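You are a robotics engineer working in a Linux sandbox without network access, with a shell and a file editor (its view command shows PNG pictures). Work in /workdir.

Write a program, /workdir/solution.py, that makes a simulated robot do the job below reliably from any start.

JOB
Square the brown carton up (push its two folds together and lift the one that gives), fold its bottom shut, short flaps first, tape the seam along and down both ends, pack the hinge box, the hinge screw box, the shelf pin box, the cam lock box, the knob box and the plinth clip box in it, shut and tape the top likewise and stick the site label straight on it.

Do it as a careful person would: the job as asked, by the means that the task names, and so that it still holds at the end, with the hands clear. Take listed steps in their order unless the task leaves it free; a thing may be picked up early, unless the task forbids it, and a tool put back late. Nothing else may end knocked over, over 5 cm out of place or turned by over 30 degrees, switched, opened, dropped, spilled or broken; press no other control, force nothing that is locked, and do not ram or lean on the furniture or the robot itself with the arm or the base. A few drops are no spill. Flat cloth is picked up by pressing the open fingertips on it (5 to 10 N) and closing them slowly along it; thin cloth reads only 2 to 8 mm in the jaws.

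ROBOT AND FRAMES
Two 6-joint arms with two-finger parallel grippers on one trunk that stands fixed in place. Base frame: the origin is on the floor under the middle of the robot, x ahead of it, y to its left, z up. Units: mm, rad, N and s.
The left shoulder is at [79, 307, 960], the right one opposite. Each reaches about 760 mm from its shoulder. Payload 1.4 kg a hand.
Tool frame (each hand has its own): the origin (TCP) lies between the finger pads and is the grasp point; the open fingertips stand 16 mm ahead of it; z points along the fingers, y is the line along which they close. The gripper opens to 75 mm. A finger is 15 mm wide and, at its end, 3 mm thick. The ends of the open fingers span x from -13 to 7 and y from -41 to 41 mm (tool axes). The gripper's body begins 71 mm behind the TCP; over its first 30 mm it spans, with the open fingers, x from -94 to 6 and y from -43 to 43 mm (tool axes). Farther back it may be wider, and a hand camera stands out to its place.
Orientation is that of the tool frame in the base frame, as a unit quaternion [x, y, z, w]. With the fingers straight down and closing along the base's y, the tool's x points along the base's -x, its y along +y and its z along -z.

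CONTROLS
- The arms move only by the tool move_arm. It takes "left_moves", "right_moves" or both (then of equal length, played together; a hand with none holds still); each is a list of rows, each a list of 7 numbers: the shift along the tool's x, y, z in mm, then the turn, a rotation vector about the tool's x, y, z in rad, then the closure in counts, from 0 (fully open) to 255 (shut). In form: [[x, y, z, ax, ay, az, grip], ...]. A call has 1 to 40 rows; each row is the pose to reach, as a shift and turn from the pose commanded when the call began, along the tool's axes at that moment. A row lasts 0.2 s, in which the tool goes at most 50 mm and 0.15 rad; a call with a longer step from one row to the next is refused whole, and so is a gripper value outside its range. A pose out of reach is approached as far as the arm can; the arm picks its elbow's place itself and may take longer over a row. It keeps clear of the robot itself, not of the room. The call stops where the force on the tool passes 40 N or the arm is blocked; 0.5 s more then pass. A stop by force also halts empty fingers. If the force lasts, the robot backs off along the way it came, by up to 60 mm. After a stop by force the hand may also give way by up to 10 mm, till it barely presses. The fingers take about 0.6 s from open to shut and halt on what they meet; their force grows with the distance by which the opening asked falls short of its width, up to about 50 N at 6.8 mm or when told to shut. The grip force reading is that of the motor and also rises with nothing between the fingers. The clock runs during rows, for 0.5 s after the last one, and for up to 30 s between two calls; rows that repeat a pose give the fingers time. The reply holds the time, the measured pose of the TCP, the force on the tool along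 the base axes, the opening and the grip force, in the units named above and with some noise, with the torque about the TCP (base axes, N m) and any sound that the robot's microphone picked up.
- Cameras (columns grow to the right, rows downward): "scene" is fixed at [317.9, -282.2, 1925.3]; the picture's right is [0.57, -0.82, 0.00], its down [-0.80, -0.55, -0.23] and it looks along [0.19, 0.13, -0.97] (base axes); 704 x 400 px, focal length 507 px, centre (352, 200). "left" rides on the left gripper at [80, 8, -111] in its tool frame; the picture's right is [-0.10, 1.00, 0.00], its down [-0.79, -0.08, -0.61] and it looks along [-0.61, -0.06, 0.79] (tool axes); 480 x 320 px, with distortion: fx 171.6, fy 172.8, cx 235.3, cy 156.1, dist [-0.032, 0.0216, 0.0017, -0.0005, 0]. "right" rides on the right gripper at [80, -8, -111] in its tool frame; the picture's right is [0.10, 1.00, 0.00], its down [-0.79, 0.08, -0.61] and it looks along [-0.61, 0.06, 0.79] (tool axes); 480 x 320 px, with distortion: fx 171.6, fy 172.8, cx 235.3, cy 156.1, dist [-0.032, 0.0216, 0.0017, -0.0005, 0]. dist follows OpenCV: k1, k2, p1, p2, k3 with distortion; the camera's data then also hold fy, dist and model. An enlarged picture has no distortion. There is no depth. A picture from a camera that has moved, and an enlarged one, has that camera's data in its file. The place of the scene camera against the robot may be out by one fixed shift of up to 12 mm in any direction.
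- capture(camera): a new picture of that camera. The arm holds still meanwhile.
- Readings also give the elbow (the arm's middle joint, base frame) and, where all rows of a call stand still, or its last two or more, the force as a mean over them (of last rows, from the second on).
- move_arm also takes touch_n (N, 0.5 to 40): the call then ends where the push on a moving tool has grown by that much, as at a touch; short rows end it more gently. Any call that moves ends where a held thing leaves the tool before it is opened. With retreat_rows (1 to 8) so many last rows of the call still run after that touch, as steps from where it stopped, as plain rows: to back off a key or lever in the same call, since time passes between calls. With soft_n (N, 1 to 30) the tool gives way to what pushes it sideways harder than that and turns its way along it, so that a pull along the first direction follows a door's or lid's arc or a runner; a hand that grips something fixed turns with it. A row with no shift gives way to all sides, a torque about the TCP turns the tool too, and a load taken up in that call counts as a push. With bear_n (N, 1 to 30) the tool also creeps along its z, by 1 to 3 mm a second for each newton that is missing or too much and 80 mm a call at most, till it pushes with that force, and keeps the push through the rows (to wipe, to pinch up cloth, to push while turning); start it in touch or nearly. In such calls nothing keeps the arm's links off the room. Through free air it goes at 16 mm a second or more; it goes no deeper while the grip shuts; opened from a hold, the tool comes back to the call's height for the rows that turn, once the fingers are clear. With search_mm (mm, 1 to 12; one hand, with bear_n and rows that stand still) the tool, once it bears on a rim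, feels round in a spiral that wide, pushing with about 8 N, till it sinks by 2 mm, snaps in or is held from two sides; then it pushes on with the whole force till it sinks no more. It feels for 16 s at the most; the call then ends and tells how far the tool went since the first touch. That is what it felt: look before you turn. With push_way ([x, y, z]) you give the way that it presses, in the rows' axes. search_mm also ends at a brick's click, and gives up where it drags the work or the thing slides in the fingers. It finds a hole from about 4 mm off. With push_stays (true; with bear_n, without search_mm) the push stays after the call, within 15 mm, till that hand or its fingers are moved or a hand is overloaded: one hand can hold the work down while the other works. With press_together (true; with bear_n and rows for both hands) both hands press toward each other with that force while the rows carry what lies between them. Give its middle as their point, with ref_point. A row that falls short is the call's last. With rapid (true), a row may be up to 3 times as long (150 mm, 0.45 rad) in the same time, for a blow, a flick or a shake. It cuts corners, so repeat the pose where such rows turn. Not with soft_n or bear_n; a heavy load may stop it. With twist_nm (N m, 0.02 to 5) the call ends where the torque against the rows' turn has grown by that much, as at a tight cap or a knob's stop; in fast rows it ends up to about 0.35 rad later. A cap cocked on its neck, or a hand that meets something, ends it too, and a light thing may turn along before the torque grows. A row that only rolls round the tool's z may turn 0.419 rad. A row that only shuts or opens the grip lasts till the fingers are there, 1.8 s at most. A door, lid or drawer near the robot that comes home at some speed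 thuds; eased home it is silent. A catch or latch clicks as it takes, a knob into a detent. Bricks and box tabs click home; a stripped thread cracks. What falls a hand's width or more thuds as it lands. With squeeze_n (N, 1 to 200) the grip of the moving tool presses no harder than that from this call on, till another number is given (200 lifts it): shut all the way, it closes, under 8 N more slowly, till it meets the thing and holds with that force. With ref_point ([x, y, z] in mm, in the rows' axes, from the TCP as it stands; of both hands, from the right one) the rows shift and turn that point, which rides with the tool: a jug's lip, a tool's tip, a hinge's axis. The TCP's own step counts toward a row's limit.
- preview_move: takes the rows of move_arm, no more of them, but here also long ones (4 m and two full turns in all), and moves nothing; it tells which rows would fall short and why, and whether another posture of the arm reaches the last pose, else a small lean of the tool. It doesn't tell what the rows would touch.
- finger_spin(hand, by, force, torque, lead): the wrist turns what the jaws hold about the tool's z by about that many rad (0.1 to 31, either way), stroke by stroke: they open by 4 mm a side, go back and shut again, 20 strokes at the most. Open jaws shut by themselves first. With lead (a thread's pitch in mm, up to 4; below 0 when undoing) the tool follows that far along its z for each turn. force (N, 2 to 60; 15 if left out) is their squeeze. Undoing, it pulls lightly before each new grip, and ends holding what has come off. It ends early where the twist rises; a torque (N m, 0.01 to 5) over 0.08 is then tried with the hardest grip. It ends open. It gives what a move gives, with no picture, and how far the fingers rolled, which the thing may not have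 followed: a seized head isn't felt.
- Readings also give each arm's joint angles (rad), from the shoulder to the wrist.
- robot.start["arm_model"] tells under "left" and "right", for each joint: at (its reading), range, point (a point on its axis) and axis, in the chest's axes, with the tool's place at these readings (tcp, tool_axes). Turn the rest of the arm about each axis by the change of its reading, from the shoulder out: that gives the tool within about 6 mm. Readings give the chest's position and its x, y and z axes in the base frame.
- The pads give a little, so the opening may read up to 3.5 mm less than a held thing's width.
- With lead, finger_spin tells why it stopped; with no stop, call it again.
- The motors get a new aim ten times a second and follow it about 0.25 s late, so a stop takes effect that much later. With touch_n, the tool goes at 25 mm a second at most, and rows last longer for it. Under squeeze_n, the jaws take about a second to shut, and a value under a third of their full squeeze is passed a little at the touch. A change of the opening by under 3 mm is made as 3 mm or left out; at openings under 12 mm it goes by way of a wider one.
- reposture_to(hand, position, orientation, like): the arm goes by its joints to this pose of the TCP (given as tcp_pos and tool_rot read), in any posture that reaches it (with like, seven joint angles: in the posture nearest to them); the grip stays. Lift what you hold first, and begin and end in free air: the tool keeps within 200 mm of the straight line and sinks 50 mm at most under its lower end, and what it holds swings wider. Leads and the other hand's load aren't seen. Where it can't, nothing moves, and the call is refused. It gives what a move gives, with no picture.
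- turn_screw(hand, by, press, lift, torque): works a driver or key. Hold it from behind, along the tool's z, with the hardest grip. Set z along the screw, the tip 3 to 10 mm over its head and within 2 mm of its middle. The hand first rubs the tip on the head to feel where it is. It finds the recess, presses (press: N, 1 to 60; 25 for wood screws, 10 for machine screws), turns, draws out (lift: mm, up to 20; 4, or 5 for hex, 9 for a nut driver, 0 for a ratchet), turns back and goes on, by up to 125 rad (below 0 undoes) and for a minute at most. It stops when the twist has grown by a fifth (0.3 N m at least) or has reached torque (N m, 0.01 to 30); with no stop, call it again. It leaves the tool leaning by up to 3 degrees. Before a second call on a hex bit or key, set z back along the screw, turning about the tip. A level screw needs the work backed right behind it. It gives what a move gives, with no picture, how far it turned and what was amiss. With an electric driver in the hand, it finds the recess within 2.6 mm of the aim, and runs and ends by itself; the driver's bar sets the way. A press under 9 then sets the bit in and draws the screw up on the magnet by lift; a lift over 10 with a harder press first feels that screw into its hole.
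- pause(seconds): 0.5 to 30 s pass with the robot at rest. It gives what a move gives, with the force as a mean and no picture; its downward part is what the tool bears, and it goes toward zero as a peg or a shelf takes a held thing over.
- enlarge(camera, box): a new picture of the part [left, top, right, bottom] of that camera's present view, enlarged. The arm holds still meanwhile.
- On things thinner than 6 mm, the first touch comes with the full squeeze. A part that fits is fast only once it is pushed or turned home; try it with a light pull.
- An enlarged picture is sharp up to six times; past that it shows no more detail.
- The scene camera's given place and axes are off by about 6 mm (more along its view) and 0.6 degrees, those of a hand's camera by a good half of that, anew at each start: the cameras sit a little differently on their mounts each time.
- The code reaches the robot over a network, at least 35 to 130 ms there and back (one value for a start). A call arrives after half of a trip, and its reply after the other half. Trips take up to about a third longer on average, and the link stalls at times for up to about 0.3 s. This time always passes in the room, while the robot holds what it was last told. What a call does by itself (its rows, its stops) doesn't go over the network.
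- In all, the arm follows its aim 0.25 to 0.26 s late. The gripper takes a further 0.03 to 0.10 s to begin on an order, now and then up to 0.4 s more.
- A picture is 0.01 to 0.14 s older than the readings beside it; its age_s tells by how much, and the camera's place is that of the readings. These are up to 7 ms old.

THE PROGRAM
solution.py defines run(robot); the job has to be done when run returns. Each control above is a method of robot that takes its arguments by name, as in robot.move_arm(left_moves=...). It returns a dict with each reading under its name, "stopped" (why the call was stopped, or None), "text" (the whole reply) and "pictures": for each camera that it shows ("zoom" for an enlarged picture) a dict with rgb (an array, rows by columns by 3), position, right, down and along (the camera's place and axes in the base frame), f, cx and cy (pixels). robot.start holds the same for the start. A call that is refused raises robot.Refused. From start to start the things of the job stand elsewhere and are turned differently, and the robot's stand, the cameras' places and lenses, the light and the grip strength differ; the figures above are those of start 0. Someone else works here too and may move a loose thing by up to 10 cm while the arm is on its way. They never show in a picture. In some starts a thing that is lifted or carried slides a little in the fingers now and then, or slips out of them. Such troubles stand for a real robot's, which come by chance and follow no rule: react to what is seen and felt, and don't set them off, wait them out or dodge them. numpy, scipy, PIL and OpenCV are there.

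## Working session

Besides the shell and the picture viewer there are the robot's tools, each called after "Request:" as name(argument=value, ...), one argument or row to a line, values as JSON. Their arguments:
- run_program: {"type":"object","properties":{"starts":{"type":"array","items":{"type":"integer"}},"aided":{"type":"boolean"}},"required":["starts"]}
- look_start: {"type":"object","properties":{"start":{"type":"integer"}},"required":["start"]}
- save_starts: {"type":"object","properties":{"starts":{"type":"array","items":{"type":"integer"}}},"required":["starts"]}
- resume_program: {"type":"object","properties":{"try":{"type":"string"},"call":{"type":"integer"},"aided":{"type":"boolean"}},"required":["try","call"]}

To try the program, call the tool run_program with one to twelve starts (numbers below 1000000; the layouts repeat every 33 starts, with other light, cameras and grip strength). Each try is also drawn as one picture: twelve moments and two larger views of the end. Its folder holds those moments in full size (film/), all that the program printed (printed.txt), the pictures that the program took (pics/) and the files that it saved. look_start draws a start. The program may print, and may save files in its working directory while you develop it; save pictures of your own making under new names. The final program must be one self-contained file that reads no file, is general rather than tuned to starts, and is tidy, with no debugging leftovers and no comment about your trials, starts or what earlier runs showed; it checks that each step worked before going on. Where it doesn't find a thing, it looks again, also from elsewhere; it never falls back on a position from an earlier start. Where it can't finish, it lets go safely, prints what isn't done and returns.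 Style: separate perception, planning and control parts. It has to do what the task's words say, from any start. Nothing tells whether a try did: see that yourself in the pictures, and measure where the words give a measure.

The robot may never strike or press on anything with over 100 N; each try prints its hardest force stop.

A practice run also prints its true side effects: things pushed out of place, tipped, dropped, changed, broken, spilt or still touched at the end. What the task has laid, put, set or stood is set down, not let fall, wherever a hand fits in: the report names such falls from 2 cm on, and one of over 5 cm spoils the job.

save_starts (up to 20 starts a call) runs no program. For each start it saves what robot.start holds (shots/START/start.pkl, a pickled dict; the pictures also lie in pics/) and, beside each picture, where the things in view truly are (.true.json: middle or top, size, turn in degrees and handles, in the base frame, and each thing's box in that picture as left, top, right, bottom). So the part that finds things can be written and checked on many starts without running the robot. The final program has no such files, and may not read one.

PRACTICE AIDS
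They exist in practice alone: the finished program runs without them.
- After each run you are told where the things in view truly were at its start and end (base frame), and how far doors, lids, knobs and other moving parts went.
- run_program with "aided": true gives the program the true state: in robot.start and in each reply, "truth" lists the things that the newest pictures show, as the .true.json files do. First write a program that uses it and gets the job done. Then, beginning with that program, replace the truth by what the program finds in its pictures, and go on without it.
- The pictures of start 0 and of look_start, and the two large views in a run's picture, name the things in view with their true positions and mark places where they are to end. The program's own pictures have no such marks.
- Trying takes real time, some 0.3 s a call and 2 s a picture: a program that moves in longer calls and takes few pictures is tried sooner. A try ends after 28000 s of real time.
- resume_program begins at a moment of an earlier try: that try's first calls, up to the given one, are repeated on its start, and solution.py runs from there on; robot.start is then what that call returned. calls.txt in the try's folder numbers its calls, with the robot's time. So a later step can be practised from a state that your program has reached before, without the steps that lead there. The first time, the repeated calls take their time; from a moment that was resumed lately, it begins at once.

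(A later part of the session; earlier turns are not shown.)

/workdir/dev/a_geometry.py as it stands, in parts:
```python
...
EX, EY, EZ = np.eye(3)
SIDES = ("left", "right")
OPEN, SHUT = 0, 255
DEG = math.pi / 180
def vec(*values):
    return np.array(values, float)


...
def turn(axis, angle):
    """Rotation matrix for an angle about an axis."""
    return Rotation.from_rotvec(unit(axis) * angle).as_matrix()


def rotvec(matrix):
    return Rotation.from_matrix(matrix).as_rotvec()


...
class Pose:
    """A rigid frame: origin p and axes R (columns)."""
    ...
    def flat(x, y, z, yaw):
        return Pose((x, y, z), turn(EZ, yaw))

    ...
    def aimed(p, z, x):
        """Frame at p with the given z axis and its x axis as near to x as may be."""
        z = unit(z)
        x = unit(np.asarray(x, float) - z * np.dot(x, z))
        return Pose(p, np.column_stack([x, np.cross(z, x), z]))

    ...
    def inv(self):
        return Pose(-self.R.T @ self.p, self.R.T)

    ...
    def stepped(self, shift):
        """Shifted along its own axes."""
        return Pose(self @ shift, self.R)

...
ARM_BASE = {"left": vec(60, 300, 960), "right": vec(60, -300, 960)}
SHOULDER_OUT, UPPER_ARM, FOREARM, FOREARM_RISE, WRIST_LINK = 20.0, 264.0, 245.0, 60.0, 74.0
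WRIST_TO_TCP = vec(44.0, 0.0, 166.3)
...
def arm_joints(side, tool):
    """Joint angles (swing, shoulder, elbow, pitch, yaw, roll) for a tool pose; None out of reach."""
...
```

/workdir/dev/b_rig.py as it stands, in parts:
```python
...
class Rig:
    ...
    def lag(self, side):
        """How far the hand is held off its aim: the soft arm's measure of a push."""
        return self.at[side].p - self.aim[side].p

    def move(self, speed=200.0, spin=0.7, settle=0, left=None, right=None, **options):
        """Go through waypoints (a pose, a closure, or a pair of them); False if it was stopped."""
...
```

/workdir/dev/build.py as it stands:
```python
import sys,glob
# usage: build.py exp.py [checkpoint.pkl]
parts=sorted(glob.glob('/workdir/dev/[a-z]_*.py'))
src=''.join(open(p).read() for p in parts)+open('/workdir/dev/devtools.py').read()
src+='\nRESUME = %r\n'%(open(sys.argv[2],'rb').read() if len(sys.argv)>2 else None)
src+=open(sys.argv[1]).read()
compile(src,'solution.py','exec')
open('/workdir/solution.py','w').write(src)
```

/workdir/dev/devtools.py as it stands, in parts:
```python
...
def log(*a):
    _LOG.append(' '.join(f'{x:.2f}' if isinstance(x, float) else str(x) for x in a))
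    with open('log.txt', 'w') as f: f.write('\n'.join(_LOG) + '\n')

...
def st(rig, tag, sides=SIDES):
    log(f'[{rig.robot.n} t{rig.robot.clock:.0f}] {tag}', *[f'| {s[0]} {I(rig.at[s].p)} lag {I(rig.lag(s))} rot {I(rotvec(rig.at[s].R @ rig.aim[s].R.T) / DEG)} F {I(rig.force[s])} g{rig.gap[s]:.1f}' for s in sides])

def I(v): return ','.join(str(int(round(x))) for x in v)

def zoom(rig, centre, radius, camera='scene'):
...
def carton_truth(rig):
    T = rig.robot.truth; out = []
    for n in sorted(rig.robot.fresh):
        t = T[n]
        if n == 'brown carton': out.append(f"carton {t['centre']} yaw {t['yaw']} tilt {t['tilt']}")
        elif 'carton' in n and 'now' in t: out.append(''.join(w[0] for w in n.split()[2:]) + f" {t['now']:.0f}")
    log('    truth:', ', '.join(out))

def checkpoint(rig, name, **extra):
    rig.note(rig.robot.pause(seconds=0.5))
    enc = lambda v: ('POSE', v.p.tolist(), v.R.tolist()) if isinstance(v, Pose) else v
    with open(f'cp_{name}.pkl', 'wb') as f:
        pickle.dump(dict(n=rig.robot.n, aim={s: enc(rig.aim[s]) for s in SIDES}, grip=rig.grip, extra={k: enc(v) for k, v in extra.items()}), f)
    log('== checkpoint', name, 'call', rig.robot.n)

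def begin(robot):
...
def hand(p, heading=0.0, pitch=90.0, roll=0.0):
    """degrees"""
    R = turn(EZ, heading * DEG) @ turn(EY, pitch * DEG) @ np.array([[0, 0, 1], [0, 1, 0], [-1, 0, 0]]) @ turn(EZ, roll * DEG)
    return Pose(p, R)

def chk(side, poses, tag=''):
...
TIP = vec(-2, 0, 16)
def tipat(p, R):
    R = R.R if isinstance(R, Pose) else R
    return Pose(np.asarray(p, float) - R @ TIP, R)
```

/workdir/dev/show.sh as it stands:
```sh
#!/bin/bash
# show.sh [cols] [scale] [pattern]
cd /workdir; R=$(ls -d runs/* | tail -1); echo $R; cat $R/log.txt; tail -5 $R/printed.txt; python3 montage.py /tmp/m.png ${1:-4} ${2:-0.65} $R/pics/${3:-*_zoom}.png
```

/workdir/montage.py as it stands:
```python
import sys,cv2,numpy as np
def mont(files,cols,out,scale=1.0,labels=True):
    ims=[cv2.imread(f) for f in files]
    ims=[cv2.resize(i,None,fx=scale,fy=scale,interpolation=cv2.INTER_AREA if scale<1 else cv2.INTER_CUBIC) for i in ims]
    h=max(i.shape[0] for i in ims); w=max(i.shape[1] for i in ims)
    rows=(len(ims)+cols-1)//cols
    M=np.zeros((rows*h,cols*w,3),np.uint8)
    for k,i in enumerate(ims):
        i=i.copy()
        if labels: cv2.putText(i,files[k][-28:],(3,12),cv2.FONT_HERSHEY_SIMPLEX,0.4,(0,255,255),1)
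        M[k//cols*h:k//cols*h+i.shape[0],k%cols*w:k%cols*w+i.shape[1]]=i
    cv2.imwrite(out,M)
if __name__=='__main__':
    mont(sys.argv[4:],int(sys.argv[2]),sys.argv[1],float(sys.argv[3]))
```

```bash
/workdir/dev/show.sh 4 0.5
```

```text
runs/007_start7
[4 t7] down | l 406,24,755 lag 1,1,8 rot 0,0,0 F -2,2,7 g0.0 | r 409,-431,759 lag 1,-1,10 rot 0,0,0 F -2,1,3 g0.0
2.14 4.39
[5 t9] press | l 406,7,760 lag 0,7,3 rot 1,0,0 F -3,4,4 g0.0 | r 412,-413,759 lag 5,-13,-2 rot -2,-1,0 F 3,-4,0 g0.0
    truth: carton [411.0, -118.0, 742.0] yaw -90.0 tilt 0, btf 0, bw 178, fbf 0, lbf 0, ltf 0, lw 2
[8 t11] arc 10 | l 406,7,760 lag 0,7,4 rot 1,0,0 F -2,4,3 g0.0 | r 411,-412,775 lag 4,-15,-5 rot -3,-1,0 F 0,-2,-2 g0.0
    truth: carton [410.0, -118.0, 746.0] yaw -90.0 tilt 2, btf 0, bw 178, fbf 0, lbf 0, ltf 0, lw 2
[10 t13] arc 30 | l 408,12,760 lag 2,0,4 rot 0,0,0 F -1,1,3 g0.0 | r 412,-404,820 lag 5,-23,-6 rot -5,-1,0 F 0,-5,-1 g0.0
    truth: carton [412.0, -114.0, 758.0] yaw -90.0 tilt 8, btf 0, bw 178, fbf 0, lbf 0, ltf 0, lw 2
[12 t16] arc 90 | l 418,51,760 lag 13,39,4 rot 8,-1,4 F 1,7,8 g0.0 | r 442,-331,904 lag 35,-75,0 rot -15,-10,-3 F 1,-17,6 g0.0
    truth: carton [430.0, -64.0, 783.0] yaw -88.0 tilt 20, bw 178, lbf 0, ltf 0, lw 2, rbf -0, rtf -0, rw 2
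== checkpoint at90 call 14
[15 t19] arc 90 | l 419,51,760 lag 13,39,4 rot 8,-1,4 F 1,8,8 g0.0 | r 442,-331,904 lag 35,-75,0 rot -15,-10,-3 F 1,-16,5 g0.0
    truth: carton [430.0, -64.0, 783.0] yaw -88.0 tilt 20, bw 178, lbf 0, ltf 0, lw 2, rbf -0, rtf -0, rw 2
back 55
    truth: carton [420.0, -95.0, 742.0] yaw -91.0 tilt 0, bw 178, fbf 0, ftf 0, lbf 0, ltf 0, lw 2, rw 2
[19 t25] arc 105 | l 410,13,765 lag 5,1,9 rot 0,-1,0 F -1,1,2 g0.0 | r 408,-218,902 lag 0,-1,1 rot 0,0,0 F 3,0,0 g0.0
    truth: carton [420.0, -95.0, 742.0] yaw -91.0 tilt 0, bbf 0, bw 178, fbf 0, ftf 0, lbf 0, ltf 0, lw 2
back 70
    truth: carton [420.0, -95.0, 742.0] yaw -91.0 tilt 0, bbf 0, bw 178, fbf 0, ftf 0, lbf 0, ltf 0, lw 2
[23 t31] arc 120 | l 410,13,765 lag 5,1,9 rot 0,-1,0 F -1,0,2 g0.0 | r 410,-181,890 lag 2,-1,2 rot 0,0,0 F 0,-1,2 g0.0
    truth: carton [420.0, -95.0, 742.0] yaw -91.0 tilt 0, bbf 0, bw 178, fbf 0, ftf 0, lbf 0, ltf 0, lw 2
back 85
    truth: carton [420.0, -95.0, 742.0] yaw -91.0 tilt 0, bbf 0, bw 178, fbf 0, ftf 0, lbf 0, ltf 0, lw 2
```

View /tmp/m.png

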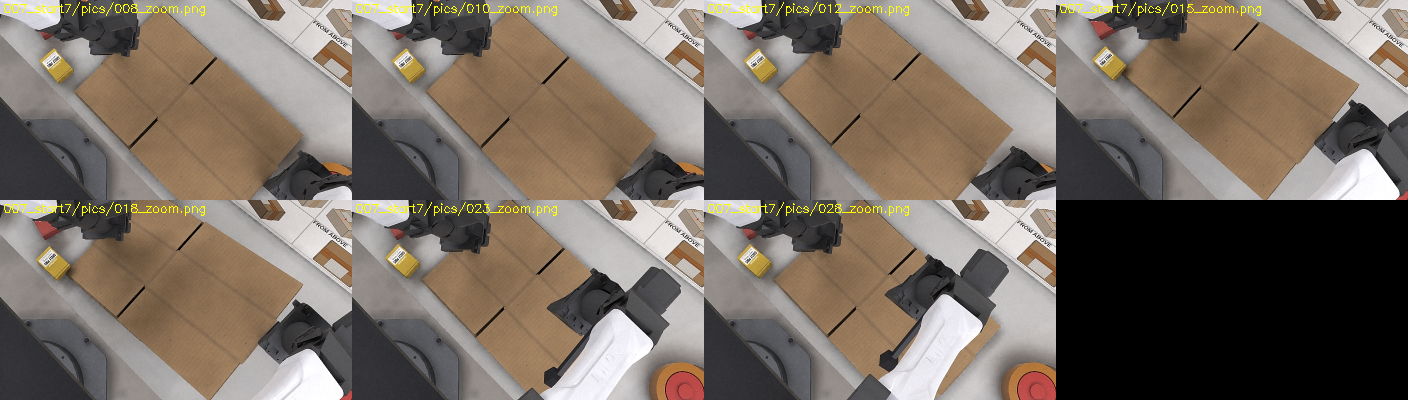

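```bash
cd /workdir/dev && cat >> a_geometry.py <<'E'


def arm_chain(side, q):
    """Points and axes of the six joints, and the tool's pose, for these joint angles."""
    frame, points, axes = Pose(ARM_BASE[side]), [], []
    links = ((vec(0, 0, 0), EZ, q[0]), (vec(SHOULDER_OUT, 0, 0), EY, q[1]),
             (vec(0, 0, UPPER_ARM), EY, q[2] - math.pi / 2), (vec(FOREARM, 0, FOREARM_RISE), EY, q[3]),
             (vec(WRIST_LINK, 0, 0), EZ, q[4]), (vec(0, 0, 0), EX, q[5]))
    for shift, axis, angle in links:
        frame = frame @ Pose(shift, turn(axis, angle))
        points.append(frame.p)
        axes.append(frame.R @ axis)
    return np.array(points), np.array(axes), (frame @ Pose.aimed((0, 0, 0), EX, -EZ)).stepped(WRIST_TO_TCP)


JOINT_STIFFNESS = vec(80, 80, 80, 10, 10, 10) * 1000.0


def pushing(side, tool, force, point=None, torque=(0, 0, 0)):
    """The aim that makes the soft arm stand at this pose while it exerts a force at a point."""
    q = arm_joints(side, tool)
    if q is None:
        return tool
    points, axes, _ = arm_chain(side, q)
    point = tool.p if point is None else point
    torques = np.sum(axes * (np.cross(point - points, force) + torque), axis=1)
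    return arm_chain(side, q + torques / JOINT_STIFFNESS)[2]
E
cat > exp/e3.py <<'E'
def run(robot):
    rig,_=begin(robot)
    t=rig.robot.truth['brown carton']; C=Pose.flat(*t['centre'][:2],740,(t['yaw']+90)*DEG)
    mid=C@(0,-60,80)
    RL=C.R@turn(EX,-35*DEG)@hand((0,0,0),0,80,0).R
    RR=C.R@turn(EX,12*DEG)@hand((0,0,0),0,88,0).R
    def L(y,z,f=0,up=0): return pushing('left',tipat(C@(0,y,z),RL),C.R@vec(0,-f,up),C@(0,y,z))
    def R(y,z,f=0,up=0): return pushing('right',tipat(C@(0,y,z),RR),C.R@vec(0,f,up),C@(0,y,z))
    def tips(): log('   tips',[ (C.inv()@(rig.at[s]@TIP)) for s in SIDES], rotvec(rig.at['left'].R@RL.T)/DEG, rotvec(rig.at['right'].R@RR.T)/DEG)
    rig.move(left=chk('left',[(L(135,120),SHUT),L(135,20)]),right=chk('right',[(R(-305,120),SHUT),R(-305,20)]))
    rig.move(left=L(135,-6),right=R(-305,-6),speed=40,settle=2); st(rig,'down')
    zl=-6+rig.lag('left')[2]; zr=-6+rig.lag('right')[2]; log(zl,zr)
    rig.move(left=L(135,zl+2),right=R(-305,zr+3),speed=40)
    for f in (4,8,12,16,20,25,30):
        rig.move(left=chk('left',L(123,zl+1,f)),right=chk('right',R(-293,zr+2,f,1 if f>5 else 0)),speed=40,settle=3); st(rig,f'press {f}'); tips(); zoom(rig,mid,200); carton_truth(rig)
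        if rig.robot.truth['brown carton left wall']['now']>10: break
E
python3 build.py exp/e3.py
```

```text
(no output)
```

Request:
run_program(
  starts=[7],
  aided=true,
)

```text
start 7: the program ran to its end; ended at 22 s after 20 calls; force stops 0; side effects: none; picture: runs/008_start7/film.png
truly, at the start (base frame, mm): brown carton middle [411.0, -120.0, 742.0], turned -90.0 degrees; hinge box middle [405.0, 319.0, 758.0], turned -64.0 degrees; brown carton inside top [366.0, -120.0, 828.0], turned -90.0 degrees; hinge screw box middle [342.0, 158.0, 756.0], turned 165.0 degrees; shelf pin box middle [289.0, 64.0, 754.0], turned 177.0 degrees; cam lock box middle [524.0, 317.0, 757.0], turned -144.0 degrees; knob box middle [295.0, 280.0, 759.0], turned 122.0 degrees; plinth clip box middle [437.0, 108.0, 757.0], turned -72.0 degrees; site label middle [580.0, 127.0, 815.0], turned -111.0 degrees; brown carton left bottom flap middle [321.0, -84.0, 749.0], turned to 0.0 degrees (shut 90.0, open 0.0); brown carton front bottom flap middle [317.0, -119.0, 742.0], turned to 0.0 degrees (shut 90.0, open 0.0); brown carton left wall middle [411.0, -85.0, 749.0], turned to 2.0 degrees (shut 90.0, open 0.0); brown carton back bottom flap middle [316.0, -289.0, 752.0], turned to 0.0 degrees (shut 90.0, open 0.0); brown carton left top flap middle [501.0, -86.0, 749.0], turned to 0.0 degrees (shut 90.0, open 0.0); brown carton front top flap middle [505.0, -121.0, 742.0], turned to 0.0 degrees (shut 90.0, open 0.0); brown carton back wall middle [410.0, -290.0, 752.0], turned to 178.0 degrees (shut 90.0, open 0.0)
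truly, at the end (base frame, mm): brown carton middle [409.0, -67.0, 742.0], turned -90.0 degrees; hinge box middle [405.0, 319.0, 758.0], turned -64.0 degrees; brown carton inside top [365.0, -67.0, 828.0], turned -90.0 degrees; hinge screw box middle [342.0, 158.0, 756.0], turned 165.0 degrees; shelf pin box middle [285.0, 81.0, 754.0], turned 180.0 degrees; cam lock box middle [524.0, 317.0, 757.0], turned -144.0 degrees; knob box middle [295.0, 280.0, 759.0], turned 122.0 degrees; plinth clip box middle [437.0, 108.0, 757.0], turned -72.0 degrees; site label middle [580.0, 127.0, 815.0], turned -111.0 degrees; brown carton right wall middle [409.0, -272.0, 745.0], turned to 2.0 degrees (shut 90.0, open 0.0); brown carton back wall middle [409.0, -237.0, 752.0], turned to 178.0 degrees (shut 90.0, open 0.0); brown carton right bottom flap middle [319.0, -272.0, 745.0], turned to -0.0 degrees (shut 90.0, open 0.0); brown carton back bottom flap middle [315.0, -237.0, 752.0], turned to 0.0 degrees (shut 90.0, open 0.0); brown carton left wall middle [409.0, -32.0, 749.0], turned to 2.0 degrees (shut 90.0, open 0.0); brown carton front bottom flap middle [316.0, -67.0, 742.0], turned to 0.0 degrees (shut 90.0, open 0.0); brown carton left bottom flap middle [319.0, -32.0, 749.0], turned to -0.0 degrees (shut 90.0, open 0.0)
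truly, parts that move: brown carton left bottom flap turns from 90 (shut) to 0 (open) degrees: 0 at the start, 0 to 0 on the way, -0 at the end; brown carton front bottom flap turns from 90 (shut) to 0 (open) degrees: 0 at the start, 0 to 0 on the way, 0 at the end; brown carton left wall turns from 90 (shut) to 0 (open) degrees: 2 at the start, 2 to 2 on the way, 2 at the end; brown carton back bottom flap turns from 90 (shut) to 0 (open) degrees: 0 at the start, 0 to 0 on the way, 0 at the end; brown carton left top flap turns from 90 (shut) to 0 (open) degrees: 0 at the start, 0 to 0 on the way, 0 at the end; brown carton front top flap turns from 90 (shut) to 0 (open) degrees: 0 at the start, 0 to 0 on the way, 0 at the end; brown carton back wall turns from 90 (shut) to 0 (open) degrees: 178 at the start, 178 to 178 on the way, 178 at the end; brown carton back top flap turns from 90 (shut) to 0 (open) degrees: 0 at the start, 0 to 0 on the way, 0 at the end
```

```bash
/workdir/dev/show.sh 4 0.5
```

```text
runs/008_start7
[4 t7] down | l 405,24,755 lag -1,1,8 rot -1,0,0 F -3,2,5 g0.0 | r 409,-429,755 lag 1,-1,6 rot 0,0,0 F -1,0,3 g0.0
2.18 -0.47
[6 t10] press 4 | l 407,-1,766 lag 0,4,-1 rot 1,0,0 F -2,1,1 g0.0 | r 406,-401,758 lag 3,-6,-1 rot -2,-1,0 F 0,-1,0 g0.0
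   tips [array([  1.1, 109.1,  14.2]), array([  -2.8, -276.8,    2.5])] [-2.7 -1.  -1.5] [3.1 0.8 0.1]
    truth: carton [411.0, -106.0, 742.0] yaw -90.0 tilt 0, bw 178, fbf 0, ftf 0, lbf 0, ltf 0, lw 2
[9 t12] press 8 | l 409,-21,780 lag 1,1,0 rot 0,0,0 F -2,1,0 g0.0 | r 397,-378,761 lag -1,-5,-2 rot -1,0,0 F 0,-1,0 g0.0
   tips [array([ 2.2, 88.5, 28.4]), array([ -12.4, -252.6,    6.2])] [-6.9 -2.1 -3.3] [ 8.2  2.8 -0.5]
    truth: carton [412.0, -82.0, 742.0] yaw -91.0 tilt 0, bw 178, fbf 0, ftf 0, lbf 0, ltf 0, lw 2
[11 t14] press 12 | l 407,-37,790 lag 0,1,-2 rot 1,0,0 F -1,1,0 g0.0 | r 391,-357,768 lag -1,-4,0 rot -1,0,0 F -1,0,0 g0.0
   tips [array([ 0.1, 71.6, 39.8]), array([ -18.8, -230.5,   13.5])] [-10.3  -3.   -5.4] [13.1  4.5 -0.9]
    truth: carton [409.0, -67.0, 742.0] yaw -90.0 tilt 0, bbf 0, bw 178, fbf 0, ftf 0, lbf -0, ltf 0, lw 2
[13 t16] press 16 | l 404,-53,802 lag 0,1,-4 rot 0,0,0 F 0,0,-1 g0.0 | r 385,-335,774 lag -1,-1,1 rot 0,0,0 F 0,0,0 g0.0
   tips [array([-3.1, 55.1, 52.5]), array([ -24.9, -206.8,   20.5])] [-14.   -4.   -7.3] [17.9  6.4 -1.9]
    truth: carton [409.0, -67.0, 742.0] yaw -90.0 tilt 0, bbf 0, bw 178, fbf 0, ftf 0, lbf -0, ltf 0, lw 2
[15 t18] press 20 | l 400,-65,817 lag -1,3,-3 rot 1,1,0 F 1,0,-1 g0.0 | r 380,-316,782 lag 0,-2,2 rot 0,0,0 F -2,0,1 g0.0
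   tips [array([-7.3, 41.7, 68.4]), array([ -30.4, -187.3,   28.3])] [-17.4  -4.9  -9.5] [22.2  8.5 -2.5]
    truth: carton [409.0, -67.0, 742.0] yaw -90.0 tilt 0, bbf 0, bw 178, fbf 0, ftf 0, lbf -0, ltf 0, lw 2
[17 t20] press 25 | l 394,-84,835 lag 0,1,-3 rot 0,0,0 F 0,0,-1 g0.0 | r 374,-293,790 lag 1,-1,0 rot 0,0,0 F 0,-1,0 g0.0
   tips [array([-13.3,  21.8,  87.1]), array([ -37.2, -163.3,   37.5])] [-22.   -6.4 -12.6] [27.5 10.8 -4. ]
    truth: carton [409.0, -67.0, 742.0] yaw -90.0 tilt 0, bbf 0, btf 0, bw 178, fbf 0, ftf 0, lbf -0, lw 2
[19 t22] press 30 | l 387,-100,851 lag 0,1,-5 rot 1,0,0 F 1,0,-1 g0.0 | r 367,-272,802 lag 1,-1,1 rot 0,0,0 F -1,0,0 g0.0
   tips [array([-21.7,   5.3, 103.8]), array([ -44.3, -141.3,   50.4])] [-25.8  -7.4 -16.1] [32.5 13.9 -5.5]
    truth: carton [409.0, -67.0, 742.0] yaw -90.0 tilt 0, bbf 0, btf 0, bw 178, fbf 0, ftf 0, lbf -0, lw 2
```

```bash
cd /workdir/dev && cat > exp/e3.py <<'E'
def run(robot):
    rig,_=begin(robot)
    t=rig.robot.truth['brown carton']; C=Pose.flat(*t['centre'][:2],740,(t['yaw']+90)*DEG)
    mid=C@(0,-60,80)
    RL=C.R@turn(EX,-20*DEG)@hand((0,0,0),0,80,0).R
    RR=C.R@turn(EX,8*DEG)@hand((0,0,0),0,88,0).R
    def L(y,z,f=0,up=0): return pushing('left',tipat(C@(0,y,z),RL),C.R@vec(0,-f,up),C@(0,y,z))
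    def R(y,z,f=0,up=0): return pushing('right',tipat(C@(0,y,z),RR),C.R@vec(0,f,up),C@(0,y,z))
    tip=lambda s: C.inv()@(rig.at[s]@TIP)
    def tips(tag): log(tag,'tips',tip('left'),tip('right'),'F',I(rig.force['left']),I(rig.force['right']))
    rig.move(left=chk('left',[(L(133,120),SHUT),L(133,20)]),right=chk('right',[(R(-305,120),SHUT),R(-305,20)]))
    rig.move(left=L(133,-6),right=R(-305,-6),speed=40,settle=2); tips('down')
    zl=tip('left')[2]; zr=tip('right')[2]
    rig.move(left=L(131,zl,0,-8),right=[R(-305,zr+1),R(-280,zr+0.5,3)],speed=40,settle=2); tips('met')
    yl=tip('left')[1]; yr=tip('right')[1]
    checkpoint(rig,'met',C=C)
    for f in (6,10,14,18,22,27,32):
        rig.move(left=chk('left',L(yl,zl,f-2,-8)),right=chk('right',R(yr,zr+1,f,0.5)),speed=40,settle=3); tips(f'press {f}'); zoom(rig,mid,200); carton_truth(rig)
        if rig.robot.truth['brown carton left wall']['now']>10: break
E
python3 build.py exp/e3.py
```

```text
(no output)
```

Request:
run_program(
  starts=[7],
  aided=true,
)

```text
start 7: the program ran to its end; ended at 26 s after 21 calls; force stops 0; side effects: site carton is still touched; site carton right is still touched; site carton back is still touched; picture: runs/009_start7/film.png
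truly, at the start (base frame, mm): brown carton middle [411.0, -120.0, 742.0], turned -90.0 degrees; hinge box middle [405.0, 319.0, 758.0], turned -64.0 degrees; brown carton inside top [366.0, -120.0, 828.0], turned -90.0 degrees; hinge screw box middle [342.0, 158.0, 756.0], turned 165.0 degrees; shelf pin box middle [289.0, 64.0, 754.0], turned 177.0 degrees; cam lock box middle [524.0, 317.0, 757.0], turned -144.0 degrees; knob box middle [295.0, 280.0, 759.0], turned 122.0 degrees; plinth clip box middle [437.0, 108.0, 757.0], turned -72.0 degrees; site label middle [580.0, 127.0, 815.0], turned -111.0 degrees; brown carton left bottom flap middle [321.0, -84.0, 749.0], turned to 0.0 degrees (shut 90.0, open 0.0); brown carton front bottom flap middle [317.0, -119.0, 742.0], turned to 0.0 degrees (shut 90.0, open 0.0); brown carton left wall middle [411.0, -85.0, 749.0], turned to 2.0 degrees (shut 90.0, open 0.0); brown carton back bottom flap middle [316.0, -289.0, 752.0], turned to 0.0 degrees (shut 90.0, open 0.0); brown carton left top flap middle [501.0, -86.0, 749.0], turned to 0.0 degrees (shut 90.0, open 0.0); brown carton front top flap middle [505.0, -121.0, 742.0], turned to 0.0 degrees (shut 90.0, open 0.0); brown carton back wall middle [410.0, -290.0, 752.0], turned to 178.0 degrees (shut 90.0, open 0.0)
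truly, at the end (base frame, mm): brown carton middle [413.0, -109.0, 742.0], turned -89.0 degrees; hinge box middle [405.0, 319.0, 758.0], turned -64.0 degrees; brown carton inside top [368.0, -110.0, 829.0], turned -89.0 degrees; hinge screw box middle [342.0, 158.0, 756.0], turned 165.0 degrees; shelf pin box middle [289.0, 64.0, 754.0], turned 177.0 degrees; cam lock box middle [524.0, 317.0, 757.0], turned -144.0 degrees; knob box middle [295.0, 280.0, 759.0], turned 122.0 degrees; plinth clip box middle [437.0, 108.0, 757.0], turned -72.0 degrees; site label middle [580.0, 127.0, 815.0], turned -111.0 degrees; brown carton right wall middle [416.0, -314.0, 745.0], turned to 2.0 degrees (shut 90.0, open 0.0); brown carton left wall middle [412.0, -74.0, 749.0], turned to 2.0 degrees (shut 90.0, open 0.0); red tape gun middle [453.0, -515.0, 769.0], turned 1.0 degrees; brown carton left bottom flap middle [323.0, -75.0, 749.0], turned to 0.0 degrees (shut 90.0, open 0.0); brown carton back wall middle [415.0, -279.0, 752.0], turned to 178.0 degrees (shut 90.0, open 0.0); brown carton right bottom flap middle [326.0, -315.0, 745.0], turned to -0.0 degrees (shut 90.0, open 0.0); brown carton left top flap middle [502.0, -73.0, 749.0], turned to 0.0 degrees (shut 90.0, open 0.0)
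truly, parts that move: brown carton left bottom flap turns from 90 (shut) to 0 (open) degrees: 0 at the start, 0 to 0 on the way, 0 at the end; brown carton front bottom flap turns from 90 (shut) to 0 (open) degrees: 0 at the start, 0 to 0.1 on the way, 0.1 at the end; brown carton left wall turns from 90 (shut) to 0 (open) degrees: 2 at the start, 2 to 2 on the way, 2 at the end; brown carton back bottom flap turns from 90 (shut) to 0 (open) degrees: 0 at the start, 0 to 0 on the way, 0 at the end; brown carton left top flap turns from 90 (shut) to 0 (open) degrees: 0 at the start, 0 to 0 on the way, 0 at the end; brown carton front top flap turns from 90 (shut) to 0 (open) degrees: 0 at the start, 0 to 0 on the way, 0 at the end; brown carton back wall turns from 90 (shut) to 0 (open) degrees: 178 at the start, 178 to 178 on the way, 178 at the end; brown carton back top flap turns from 90 (shut) to 0 (open) degrees: 0 at the start, 0 to 0 on the way, 0 at the end
```

```bash
/workdir/dev/show.sh 4 0.5
```

```text
runs/009_start7
down tips [  0.2 134.1   1.7] [   0.8 -306.6   -0.3] F -2,2,5 0,0,4
met tips [ -0.5 135.    0.7] [  -0.9 -279.8    0.1] F 0,0,8 0,-4,1
== checkpoint met call 6
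press 6 tips [ -1.2 132.8   1.3] [   0.1 -278.3    0.8] F 0,3,8 -1,-6,0
    truth: carton [411.0, -109.0, 742.0] yaw -90.0 tilt 0, btf 0, bw 178, fbf 0, lbf 0, ltf 0, lw 2
press 10 tips [ -1.6 131.6   2.2] [   3.4 -277.     1.7] F 0,7,7 1,-10,-1
    truth: carton [412.0, -109.0, 742.0] yaw -90.0 tilt 0, btf 0, bw 178, fbf 0, lbf 0, ltf 0, lw 2
press 14 tips [ -1.9 130.5   2.7] [   4.  -275.5    0.9] F -1,11,7 1,-13,-1
    truth: carton [412.0, -109.0, 742.0] yaw -90.0 tilt 0, btf 0, bw 178, fbf 0, lbf 0, ltf 0, lw 2
press 18 tips [ -2.  128.9   3. ] [   4.2 -274.     1.1] F 3,14,8 3,-17,-2
    truth: carton [412.0, -109.0, 742.0] yaw -90.0 tilt 0, btf 0, bw 178, fbf 0, lbf 0, ltf 0, lw 2
press 22 tips [ -2.1 127.7   3.4] [   5.6 -272.5    2.3] F 1,18,7 1,-20,-1
    truth: carton [413.0, -109.0, 742.0] yaw -89.0 tilt 0, btf 0, bw 178, fbf 0, lbf 0, ltf 0, lw 2
press 27 tips [ -2.8 126.1   4.3] [   5.3 -270.6    1.4] F -2,24,7 2,-26,0
    truth: carton [413.0, -109.0, 742.0] yaw -89.0 tilt 0, btf 0, bw 178, fbf 0, lbf 0, ltf 0, lw 2
   !! 20 move_arm stops so far: 1 | stopped in row 7 (right hand): the arm was blocked (hand on something outside); the commanded pose is now the measured one
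press 32 tips [ -3.  136.3   2.7] [  12.4 -284.6    1.1] F 0,29,8 0,-30,0
    truth: carton [413.0, -109.0, 742.0] yaw -89.0 tilt 0, btf 0, bw 178, fbf 0, lbf 0, ltf 0, lw 2
```

```bash
cd /workdir/dev && sed -i 's/f" {t\[.now.\]:.0f}")/f" {t['"'"'now'"'"']:.3g}")/' devtools.py && cat > exp/e3.py <<'E'
def run(robot):
    rig,X=begin(robot); C=X['C']
    mid=C@(0,-60,80)
    RL=C.R@turn(EX,-20*DEG)@hand((0,0,0),0,80,0).R
    RR=C.R@turn(EX,4*DEG)@hand((0,0,0),0,88,0).R
    def L(y,z,f=0,up=0): return pushing('left',tipat(C@(0,y,z),RL),C.R@vec(0,-f,up),C@(0,y,z))
    def R(y,z,f=0,up=0): return pushing('right',tipat(C@(0,y,z),RR),C.R@vec(0,f,up),C@(0,y,z))
    tip=lambda s: C.inv()@(rig.at[s]@TIP)
    def tips(tag): log(tag,'tips',tip('left'),tip('right'),'F',I(rig.force['left']),I(rig.force['right']))
    zl,zr,yl,yr=1.7,-0.3,135,-280
    for f,h in ((12,0),(12,8),(12,16),(18,16),(24,16),(24,30),(24,50)):
        rig.move(left=chk('left',L(yl,zl,f-2,-8)),right=chk('right',R(yr,zr+1+h,f,0.5-f*h/410)),speed=40,settle=3); tips(f'press {f} {h}'); zoom(rig,mid,200); carton_truth(rig)
        if rig.robot.truth['brown carton left wall']['now']>10: break
    zoom(rig,rig.at['right']@TIP,20,'right'); zoom(rig,rig.at['left']@TIP,20,'left')
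E
python3 build.py exp/e3.py ../runs/009_start7/cp_met.pkl
```

```text
(no output)
```

Request:
resume_program(
  try="009_start7",
  call=6,
  aided=true,
)

```text
start 7: the program ran to its end; ended at 24 s after 17 calls; force stops 0; side effects: site carton is still touched; site carton right is still touched; site carton left is still touched; picture: runs/010_start7/film.png
truly, at the start (base frame, mm): brown carton middle [411.0, -120.0, 742.0], turned -90.0 degrees; hinge box middle [405.0, 319.0, 758.0], turned -64.0 degrees; brown carton inside top [366.0, -120.0, 828.0], turned -90.0 degrees; hinge screw box middle [342.0, 158.0, 756.0], turned 165.0 degrees; shelf pin box middle [289.0, 64.0, 754.0], turned 177.0 degrees; cam lock box middle [524.0, 317.0, 757.0], turned -144.0 degrees; knob box middle [295.0, 280.0, 759.0], turned 122.0 degrees; plinth clip box middle [437.0, 108.0, 757.0], turned -72.0 degrees; site label middle [580.0, 127.0, 815.0], turned -111.0 degrees; brown carton left bottom flap middle [321.0, -84.0, 749.0], turned to 0.0 degrees (shut 90.0, open 0.0); brown carton front bottom flap middle [317.0, -119.0, 742.0], turned to 0.0 degrees (shut 90.0, open 0.0); brown carton left wall middle [411.0, -85.0, 749.0], turned to 2.0 degrees (shut 90.0, open 0.0); brown carton back bottom flap middle [316.0, -289.0, 752.0], turned to 0.0 degrees (shut 90.0, open 0.0); brown carton left top flap middle [501.0, -86.0, 749.0], turned to 0.0 degrees (shut 90.0, open 0.0); brown carton front top flap middle [505.0, -121.0, 742.0], turned to 0.0 degrees (shut 90.0, open 0.0); brown carton back wall middle [410.0, -290.0, 752.0], turned to 178.0 degrees (shut 90.0, open 0.0)
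truly, at the end (base frame, mm): brown carton middle [413.0, -109.0, 742.0], turned -89.0 degrees; hinge box middle [405.0, 319.0, 758.0], turned -64.0 degrees; brown carton inside top [369.0, -110.0, 829.0], turned -89.0 degrees; hinge screw box middle [342.0, 158.0, 756.0], turned 165.0 degrees; shelf pin box middle [289.0, 64.0, 754.0], turned 177.0 degrees; cam lock box middle [524.0, 317.0, 757.0], turned -144.0 degrees; knob box middle [295.0, 280.0, 759.0], turned 122.0 degrees; plinth clip box middle [437.0, 108.0, 757.0], turned -72.0 degrees; site label middle [580.0, 127.0, 815.0], turned -111.0 degrees; brown carton left wall middle [413.0, -72.0, 765.0], turned to 12.8 degrees (shut 90.0, open 0.0); brown carton right wall middle [416.0, -313.0, 761.0], turned to 12.8 degrees (shut 90.0, open 0.0); brown carton left bottom flap middle [323.0, -73.0, 765.0], turned to -0.0 degrees (shut 90.0, open 0.0); brown carton back wall middle [416.0, -275.0, 783.0], turned to 167.2 degrees (shut 90.0, open 0.0); red tape gun middle [453.0, -515.0, 769.0], turned 1.0 degrees; brown carton right bottom flap middle [326.0, -314.0, 761.0], turned to -0.0 degrees (shut 90.0, open 0.0); brown carton left top flap middle [503.0, -70.0, 765.0], turned to -0.0 degrees (shut 90.0, open 0.0)
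truly, parts that move: brown carton left bottom flap turns from 90 (shut) to 0 (open) degrees: 0 at the start, 0 to 0 on the way, -0 at the end; brown carton front bottom flap turns from 90 (shut) to 0 (open) degrees: 0 at the start, 0 to 0.1 on the way, 0.1 at the end; brown carton left wall turns from 90 (shut) to 0 (open) degrees: 2 at the start, 2 to 12.8 on the way, 12.8 at the end; brown carton back bottom flap turns from 90 (shut) to 0 (open) degrees: 0 at the start, 0 to 0 on the way, 0 at the end; brown carton left top flap turns from 90 (shut) to 0 (open) degrees: 0 at the start, 0 to 0 on the way, -0 at the end; brown carton front top flap turns from 90 (shut) to 0 (open) degrees: 0 at the start, 0 to 0 on the way, 0 at the end; brown carton back wall turns from 90 (shut) to 0 (open) degrees: 178 at the start, 167.2 to 178 on the way, 167.2 at the end; brown carton back top flap turns from 90 (shut) to 0 (open) degrees: 0 at the start, 0 to 0 on the way, -0 at the end
```

```bash
/workdir/dev/show.sh 3 0.6
```

```text
runs/010_start7
press 12 0 tips [ -1.5 131.2   2.1] [   7.6 -276.3    0.8] F -1,9,6 2,-13,-1
    truth: carton [413.0, -109.0, 742.0] yaw -89.0 tilt 0, btf 0, bw 178, fbf 0.1, lbf 0, ltf 0, lw 2
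press 12 8 tips [ -1.5 131.2   2.1] [   7.3 -276.2    6.7] F -1,8,6 1,-12,-1
    truth: carton [413.0, -109.0, 744.0] yaw -89.0 tilt 1, btf 0, bw 178, fbf 0.1, lbf 0, ltf 0, lw 2
press 12 16 tips [ -1.5 131.2   2.1] [   6.7 -276.    14.5] F -1,9,6 2,-13,-2
    truth: carton [413.0, -109.0, 746.0] yaw -89.0 tilt 2, btf 0, bw 178, fbf 0.1, lbf 0, ltf 0, lw 2
press 18 16 tips [ -2.  129.    2.8] [   7.2 -273.7   17.8] F 1,14,9 0,-17,0
    truth: carton [413.0, -109.0, 747.0] yaw -89.0 tilt 2, btf 0, bw 178, fbf 0.1, lbf 0, ltf 0, lw 2
press 24 16 tips [ -2.3 127.3   3.9] [   8.4 -271.    19.4] F -2,21,7 2,-22,1
    truth: carton [413.0, -109.0, 742.0] yaw -89.0 tilt 0, btf -0, bw 171, fbf 0.1, lbf -0, ltf -0, lw 8.6
press 24 30 tips [ -2.3 127.3   3.9] [   8.5 -268.9   31.9] F 0,19,7 2,-22,1
    truth: carton [413.0, -109.0, 742.0] yaw -89.0 tilt 0, btf -0, bw 167, fbf 0.1, lbf -0, ltf -0, lw 12.8
```

View /tmp/m.png

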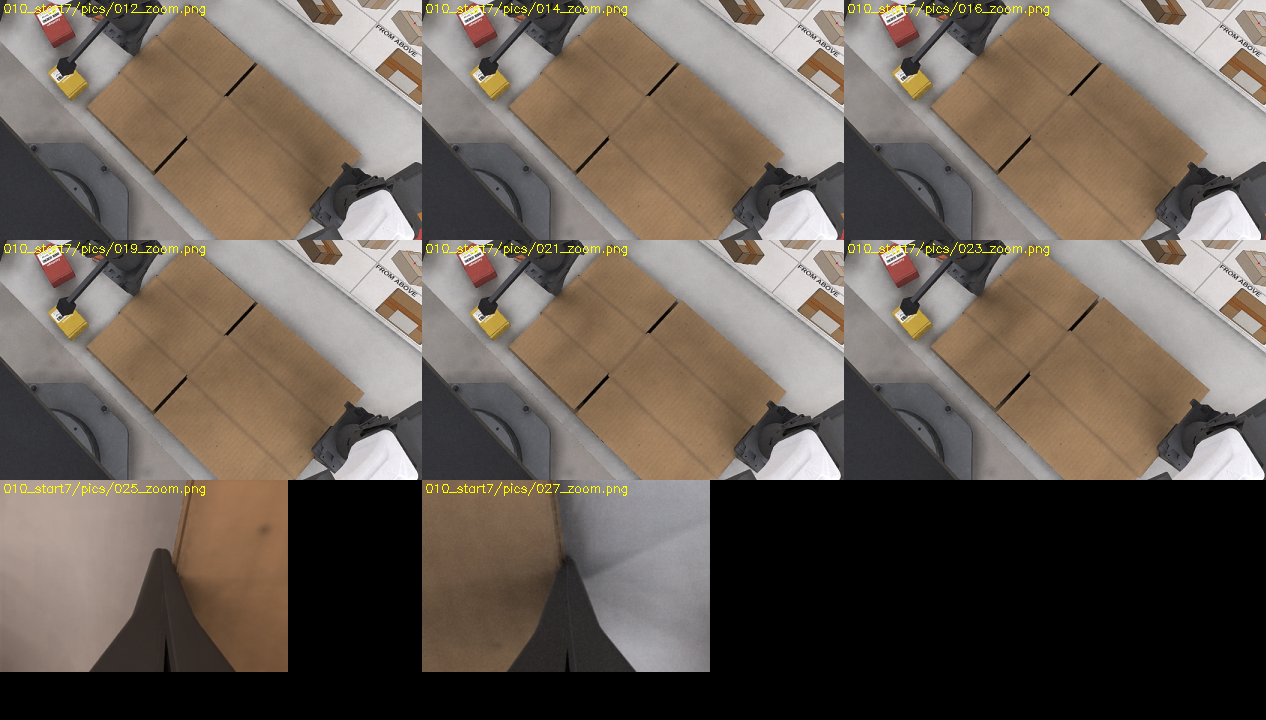

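```bash
cd /workdir/dev
cat > exp/e3.py <<'E'
def run(robot):
    rig,X=begin(robot); C=X['C']
    mid=C@(0,-60,80)
    def L(y,z,f=0,up=0,lean=20): return pushing('left',tipat(C@(0,y,z),C.R@turn(EX,-lean*DEG)@hand((0,0,0),0,80,0).R),C.R@vec(0,-f,up),C@(0,y,z))
    def R(y,z,f=0,up=0,lean=4): return pushing('right',tipat(C@(0,y,z),C.R@turn(EX,lean*DEG)@hand((0,0,0),0,88,0).R),C.R@vec(0,f,up),C@(0,y,z))
    tip=lambda s: C.inv()@(rig.at[s]@TIP)
    def tips(tag): log(tag,'tips',I(tip('left')),I(tip('right')),'F',I(rig.force['left']),I(rig.force['right']))
    zl,zr,yl,yr=1.7,-0.3,135,-280
    seq=((12,0),(12,16),(25,16),(25,16),(25,16),(24,30))
    rig.move(left=[L(yl,zl,f-2,-8) for f,h in seq],right=[R(yr,zr+1+h,f,0.5-f*h/410) for f,h in seq],speed=60); tips('pop')
    hy=yr+174
    def arc(a,f=3):
        r=np.interp(a,[0,20,60,180],[174,172,158,152]); b=(a-np.interp(a,[0,20,60],[3,3,3]))*DEG
        return R(hy-r*math.cos(b),4+r*math.sin(b),f,0,np.interp(a,[12,70],[4,35]))
    rig.move(left=L(yl,zl,3,-8,40),right=arc(20,5),speed=100,settle=2); tips('20'); zoom(rig,mid,200); carton_truth(rig)
    last=20
    for a in (50,90,60,105,70,120,70):
        rig.move(right=chk('right',[arc(x,2) for x in np.linspace(last,a,abs(a-last)//5+1)]),speed=80,settle=3); last=a
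        tips(f'arc {a}'); zoom(rig,mid,200); carton_truth(rig)
    rig.move(left=L(yl+30,150,0,0,40)); rig.robot.pause(seconds=10); zoom(rig,mid,200); carton_truth(rig)
    checkpoint(rig,'sq',C=C)
E
python3 build.py exp/e3.py ../runs/009_start7/cp_met.pkl
```

```text
(no output)
```

Request:
resume_program(
  try="009_start7",
  call=6,
  aided=true,
)

```text
start 7: the program ran to its end; ended at 54 s after 22 calls; force stops 0; side effects: site carton right is still touched; picture: runs/011_start7/film.png
truly, at the start (base frame, mm): brown carton middle [411.0, -120.0, 742.0], turned -90.0 degrees; hinge box middle [405.0, 319.0, 758.0], turned -64.0 degrees; brown carton inside top [366.0, -120.0, 828.0], turned -90.0 degrees; hinge screw box middle [342.0, 158.0, 756.0], turned 165.0 degrees; shelf pin box middle [289.0, 64.0, 754.0], turned 177.0 degrees; cam lock box middle [524.0, 317.0, 757.0], turned -144.0 degrees; knob box middle [295.0, 280.0, 759.0], turned 122.0 degrees; plinth clip box middle [437.0, 108.0, 757.0], turned -72.0 degrees; site label middle [580.0, 127.0, 815.0], turned -111.0 degrees; brown carton left bottom flap middle [321.0, -84.0, 749.0], turned to 0.0 degrees (shut 90.0, open 0.0); brown carton front bottom flap middle [317.0, -119.0, 742.0], turned to 0.0 degrees (shut 90.0, open 0.0); brown carton left wall middle [411.0, -85.0, 749.0], turned to 2.0 degrees (shut 90.0, open 0.0); brown carton back bottom flap middle [316.0, -289.0, 752.0], turned to 0.0 degrees (shut 90.0, open 0.0); brown carton left top flap middle [501.0, -86.0, 749.0], turned to 0.0 degrees (shut 90.0, open 0.0); brown carton front top flap middle [505.0, -121.0, 742.0], turned to 0.0 degrees (shut 90.0, open 0.0); brown carton back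 wall middle [410.0, -290.0, 752.0], turned to 178.0 degrees (shut 90.0, open 0.0)
truly, at the end (base frame, mm): brown carton middle [421.0, -99.0, 790.0], turned -85.0 degrees; hinge box middle [405.0, 319.0, 758.0], turned -64.0 degrees; brown carton inside top [373.0, -68.0, 870.0], turned -85.0 degrees; hinge screw box middle [342.0, 158.0, 756.0], turned 165.0 degrees; shelf pin box middle [289.0, 64.0, 754.0], turned 177.0 degrees; cam lock box middle [524.0, 317.0, 757.0], turned -144.0 degrees; knob box middle [295.0, 280.0, 759.0], turned 122.0 degrees; plinth clip box middle [437.0, 108.0, 757.0], turned -72.0 degrees; site label middle [580.0, 127.0, 815.0], turned -111.0 degrees; brown carton right wall middle [435.0, -255.0, 911.0], turned to 33.7 degrees (shut 90.0, open 0.0); brown carton right bottom flap middle [345.0, -263.0, 911.0], turned to -0.0 degrees (shut 90.0, open 0.0); brown carton back wall middle [429.0, -188.0, 937.0], turned to 146.3 degrees (shut 90.0, open 0.0); brown carton left wall middle [415.0, -33.0, 816.0], turned to 33.7 degrees (shut 90.0, open 0.0); brown carton right top flap middle [524.0, -246.0, 912.0], turned to 0.6 degrees (shut 90.0, open 0.0); brown carton back bottom flap middle [335.0, -197.0, 937.0], turned to 0.0 degrees (shut 90.0, open 0.0); brown carton left bottom flap middle [325.0, -41.0, 816.0], turned to 0.0 degrees (shut 90.0, open 0.0)
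truly, parts that move: brown carton left bottom flap turns from 90 (shut) to 0 (open) degrees: 0 at the start, 0 to 0 on the way, 0 at the end; brown carton front bottom flap turns from 90 (shut) to 0 (open) degrees: 0 at the start, 0 to 0.1 on the way, 0.1 at the end; brown carton left wall turns from 90 (shut) to 0 (open) degrees: 2 at the start, 2 to 63.8 on the way, 33.7 at the end; brown carton back bottom flap turns from 90 (shut) to 0 (open) degrees: 0 at the start, 0 to 0 on the way, 0 at the end; brown carton left top flap turns from 90 (shut) to 0 (open) degrees: 0 at the start, 0 to 0 on the way, -0 at the end; brown carton front top flap turns from 90 (shut) to 0 (open) degrees: 0 at the start, 0 to 0 on the way, 0 at the end; brown carton back wall turns from 90 (shut) to 0 (open) degrees: 178 at the start, 116.2 to 178 on the way, 146.3 at the end; brown carton right wall turns from 90 (shut) to 0 (open) degrees: 2 at the start, 2 to 63.8 on the way, 33.7 at the end
```

```bash
/workdir/dev/show.sh 3 0.6
```

```text
runs/011_start7
pop tips -2,127,3 7,-269,32 F -1,18,7 1,-21,0
20 tips -1,135,1 0,-273,51 F 0,2,9 0,-4,-1
    truth: carton [411.0, -109.0, 749.0] yaw -90.0 tilt 3, bw 169, lbf -0, ltf -0, lw 11.4, rbf -0, rw 11.4
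arc 50 tips -1,135,1 11,-236,120 F 0,2,8 1,-7,1
    truth: carton [414.0, -108.0, 749.0] yaw -89.0 tilt 3, bw 141, lbf -0, ltf -0, lw 38.8, rbf -0, rtf -0, rw 38.8
arc 90 tips -1,135,1 0,-115,160 F 0,2,8 3,-3,1
    truth: carton [413.0, -105.0, 780.0] yaw -89.0 tilt 18, bw 117, lbf 0, ltf -0, lw 63.1, rbf -0, rtf -0, rw 63.1
arc 60 tips -1,135,1 -2,-184,140 F 0,3,8 1,0,0
    truth: carton [412.0, -106.0, 774.0] yaw -90.0 tilt 15, bw 140, lbf 0, ltf -0, lw 39.7, rbf -0, rtf 0.6, rw 39.7
arc 105 tips -1,135,1 0,-73,161 F 0,3,8 0,-3,1
    truth: carton [413.0, -89.0, 813.0] yaw -89.0 tilt 36, bw 139, lbf 0, ltf -0, lw 40.8, rbf -0, rtf 0.6, rw 40.8
arc 70 tips -1,135,1 -1,-159,153 F 0,3,8 -2,1,-1
    truth: carton [416.0, -103.0, 782.0] yaw -87.0 tilt 20, bw 141, lbf 0, ltf -0, lw 39.2, rbf -0, rtf 0.5, rw 39.2
arc 120 tips -1,135,1 1,-33,146 F 0,2,8 0,-1,1
    truth: carton [418.0, -77.0, 827.0] yaw -85.0 tilt 45, bbf 0, bw 144, lbf 0, ltf -0, lw 36.2, rbf -0, rw 36.2
arc 70 tips -1,135,1 0,-159,151 F 0,3,8 -4,1,-1
    truth: carton [421.0, -99.0, 790.0] yaw -85.0 tilt 24, bw 146, lbf 0, ltf -0, lw 33.7, rbf -0, rtf 0.6, rw 33.7
    truth: carton [421.0, -99.0, 790.0] yaw -85.0 tilt 24, bbf 0, bw 146, lbf 0, lw 33.7, rbf -0, rtf 0.6, rw 33.7
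== checkpoint sq call 28
```

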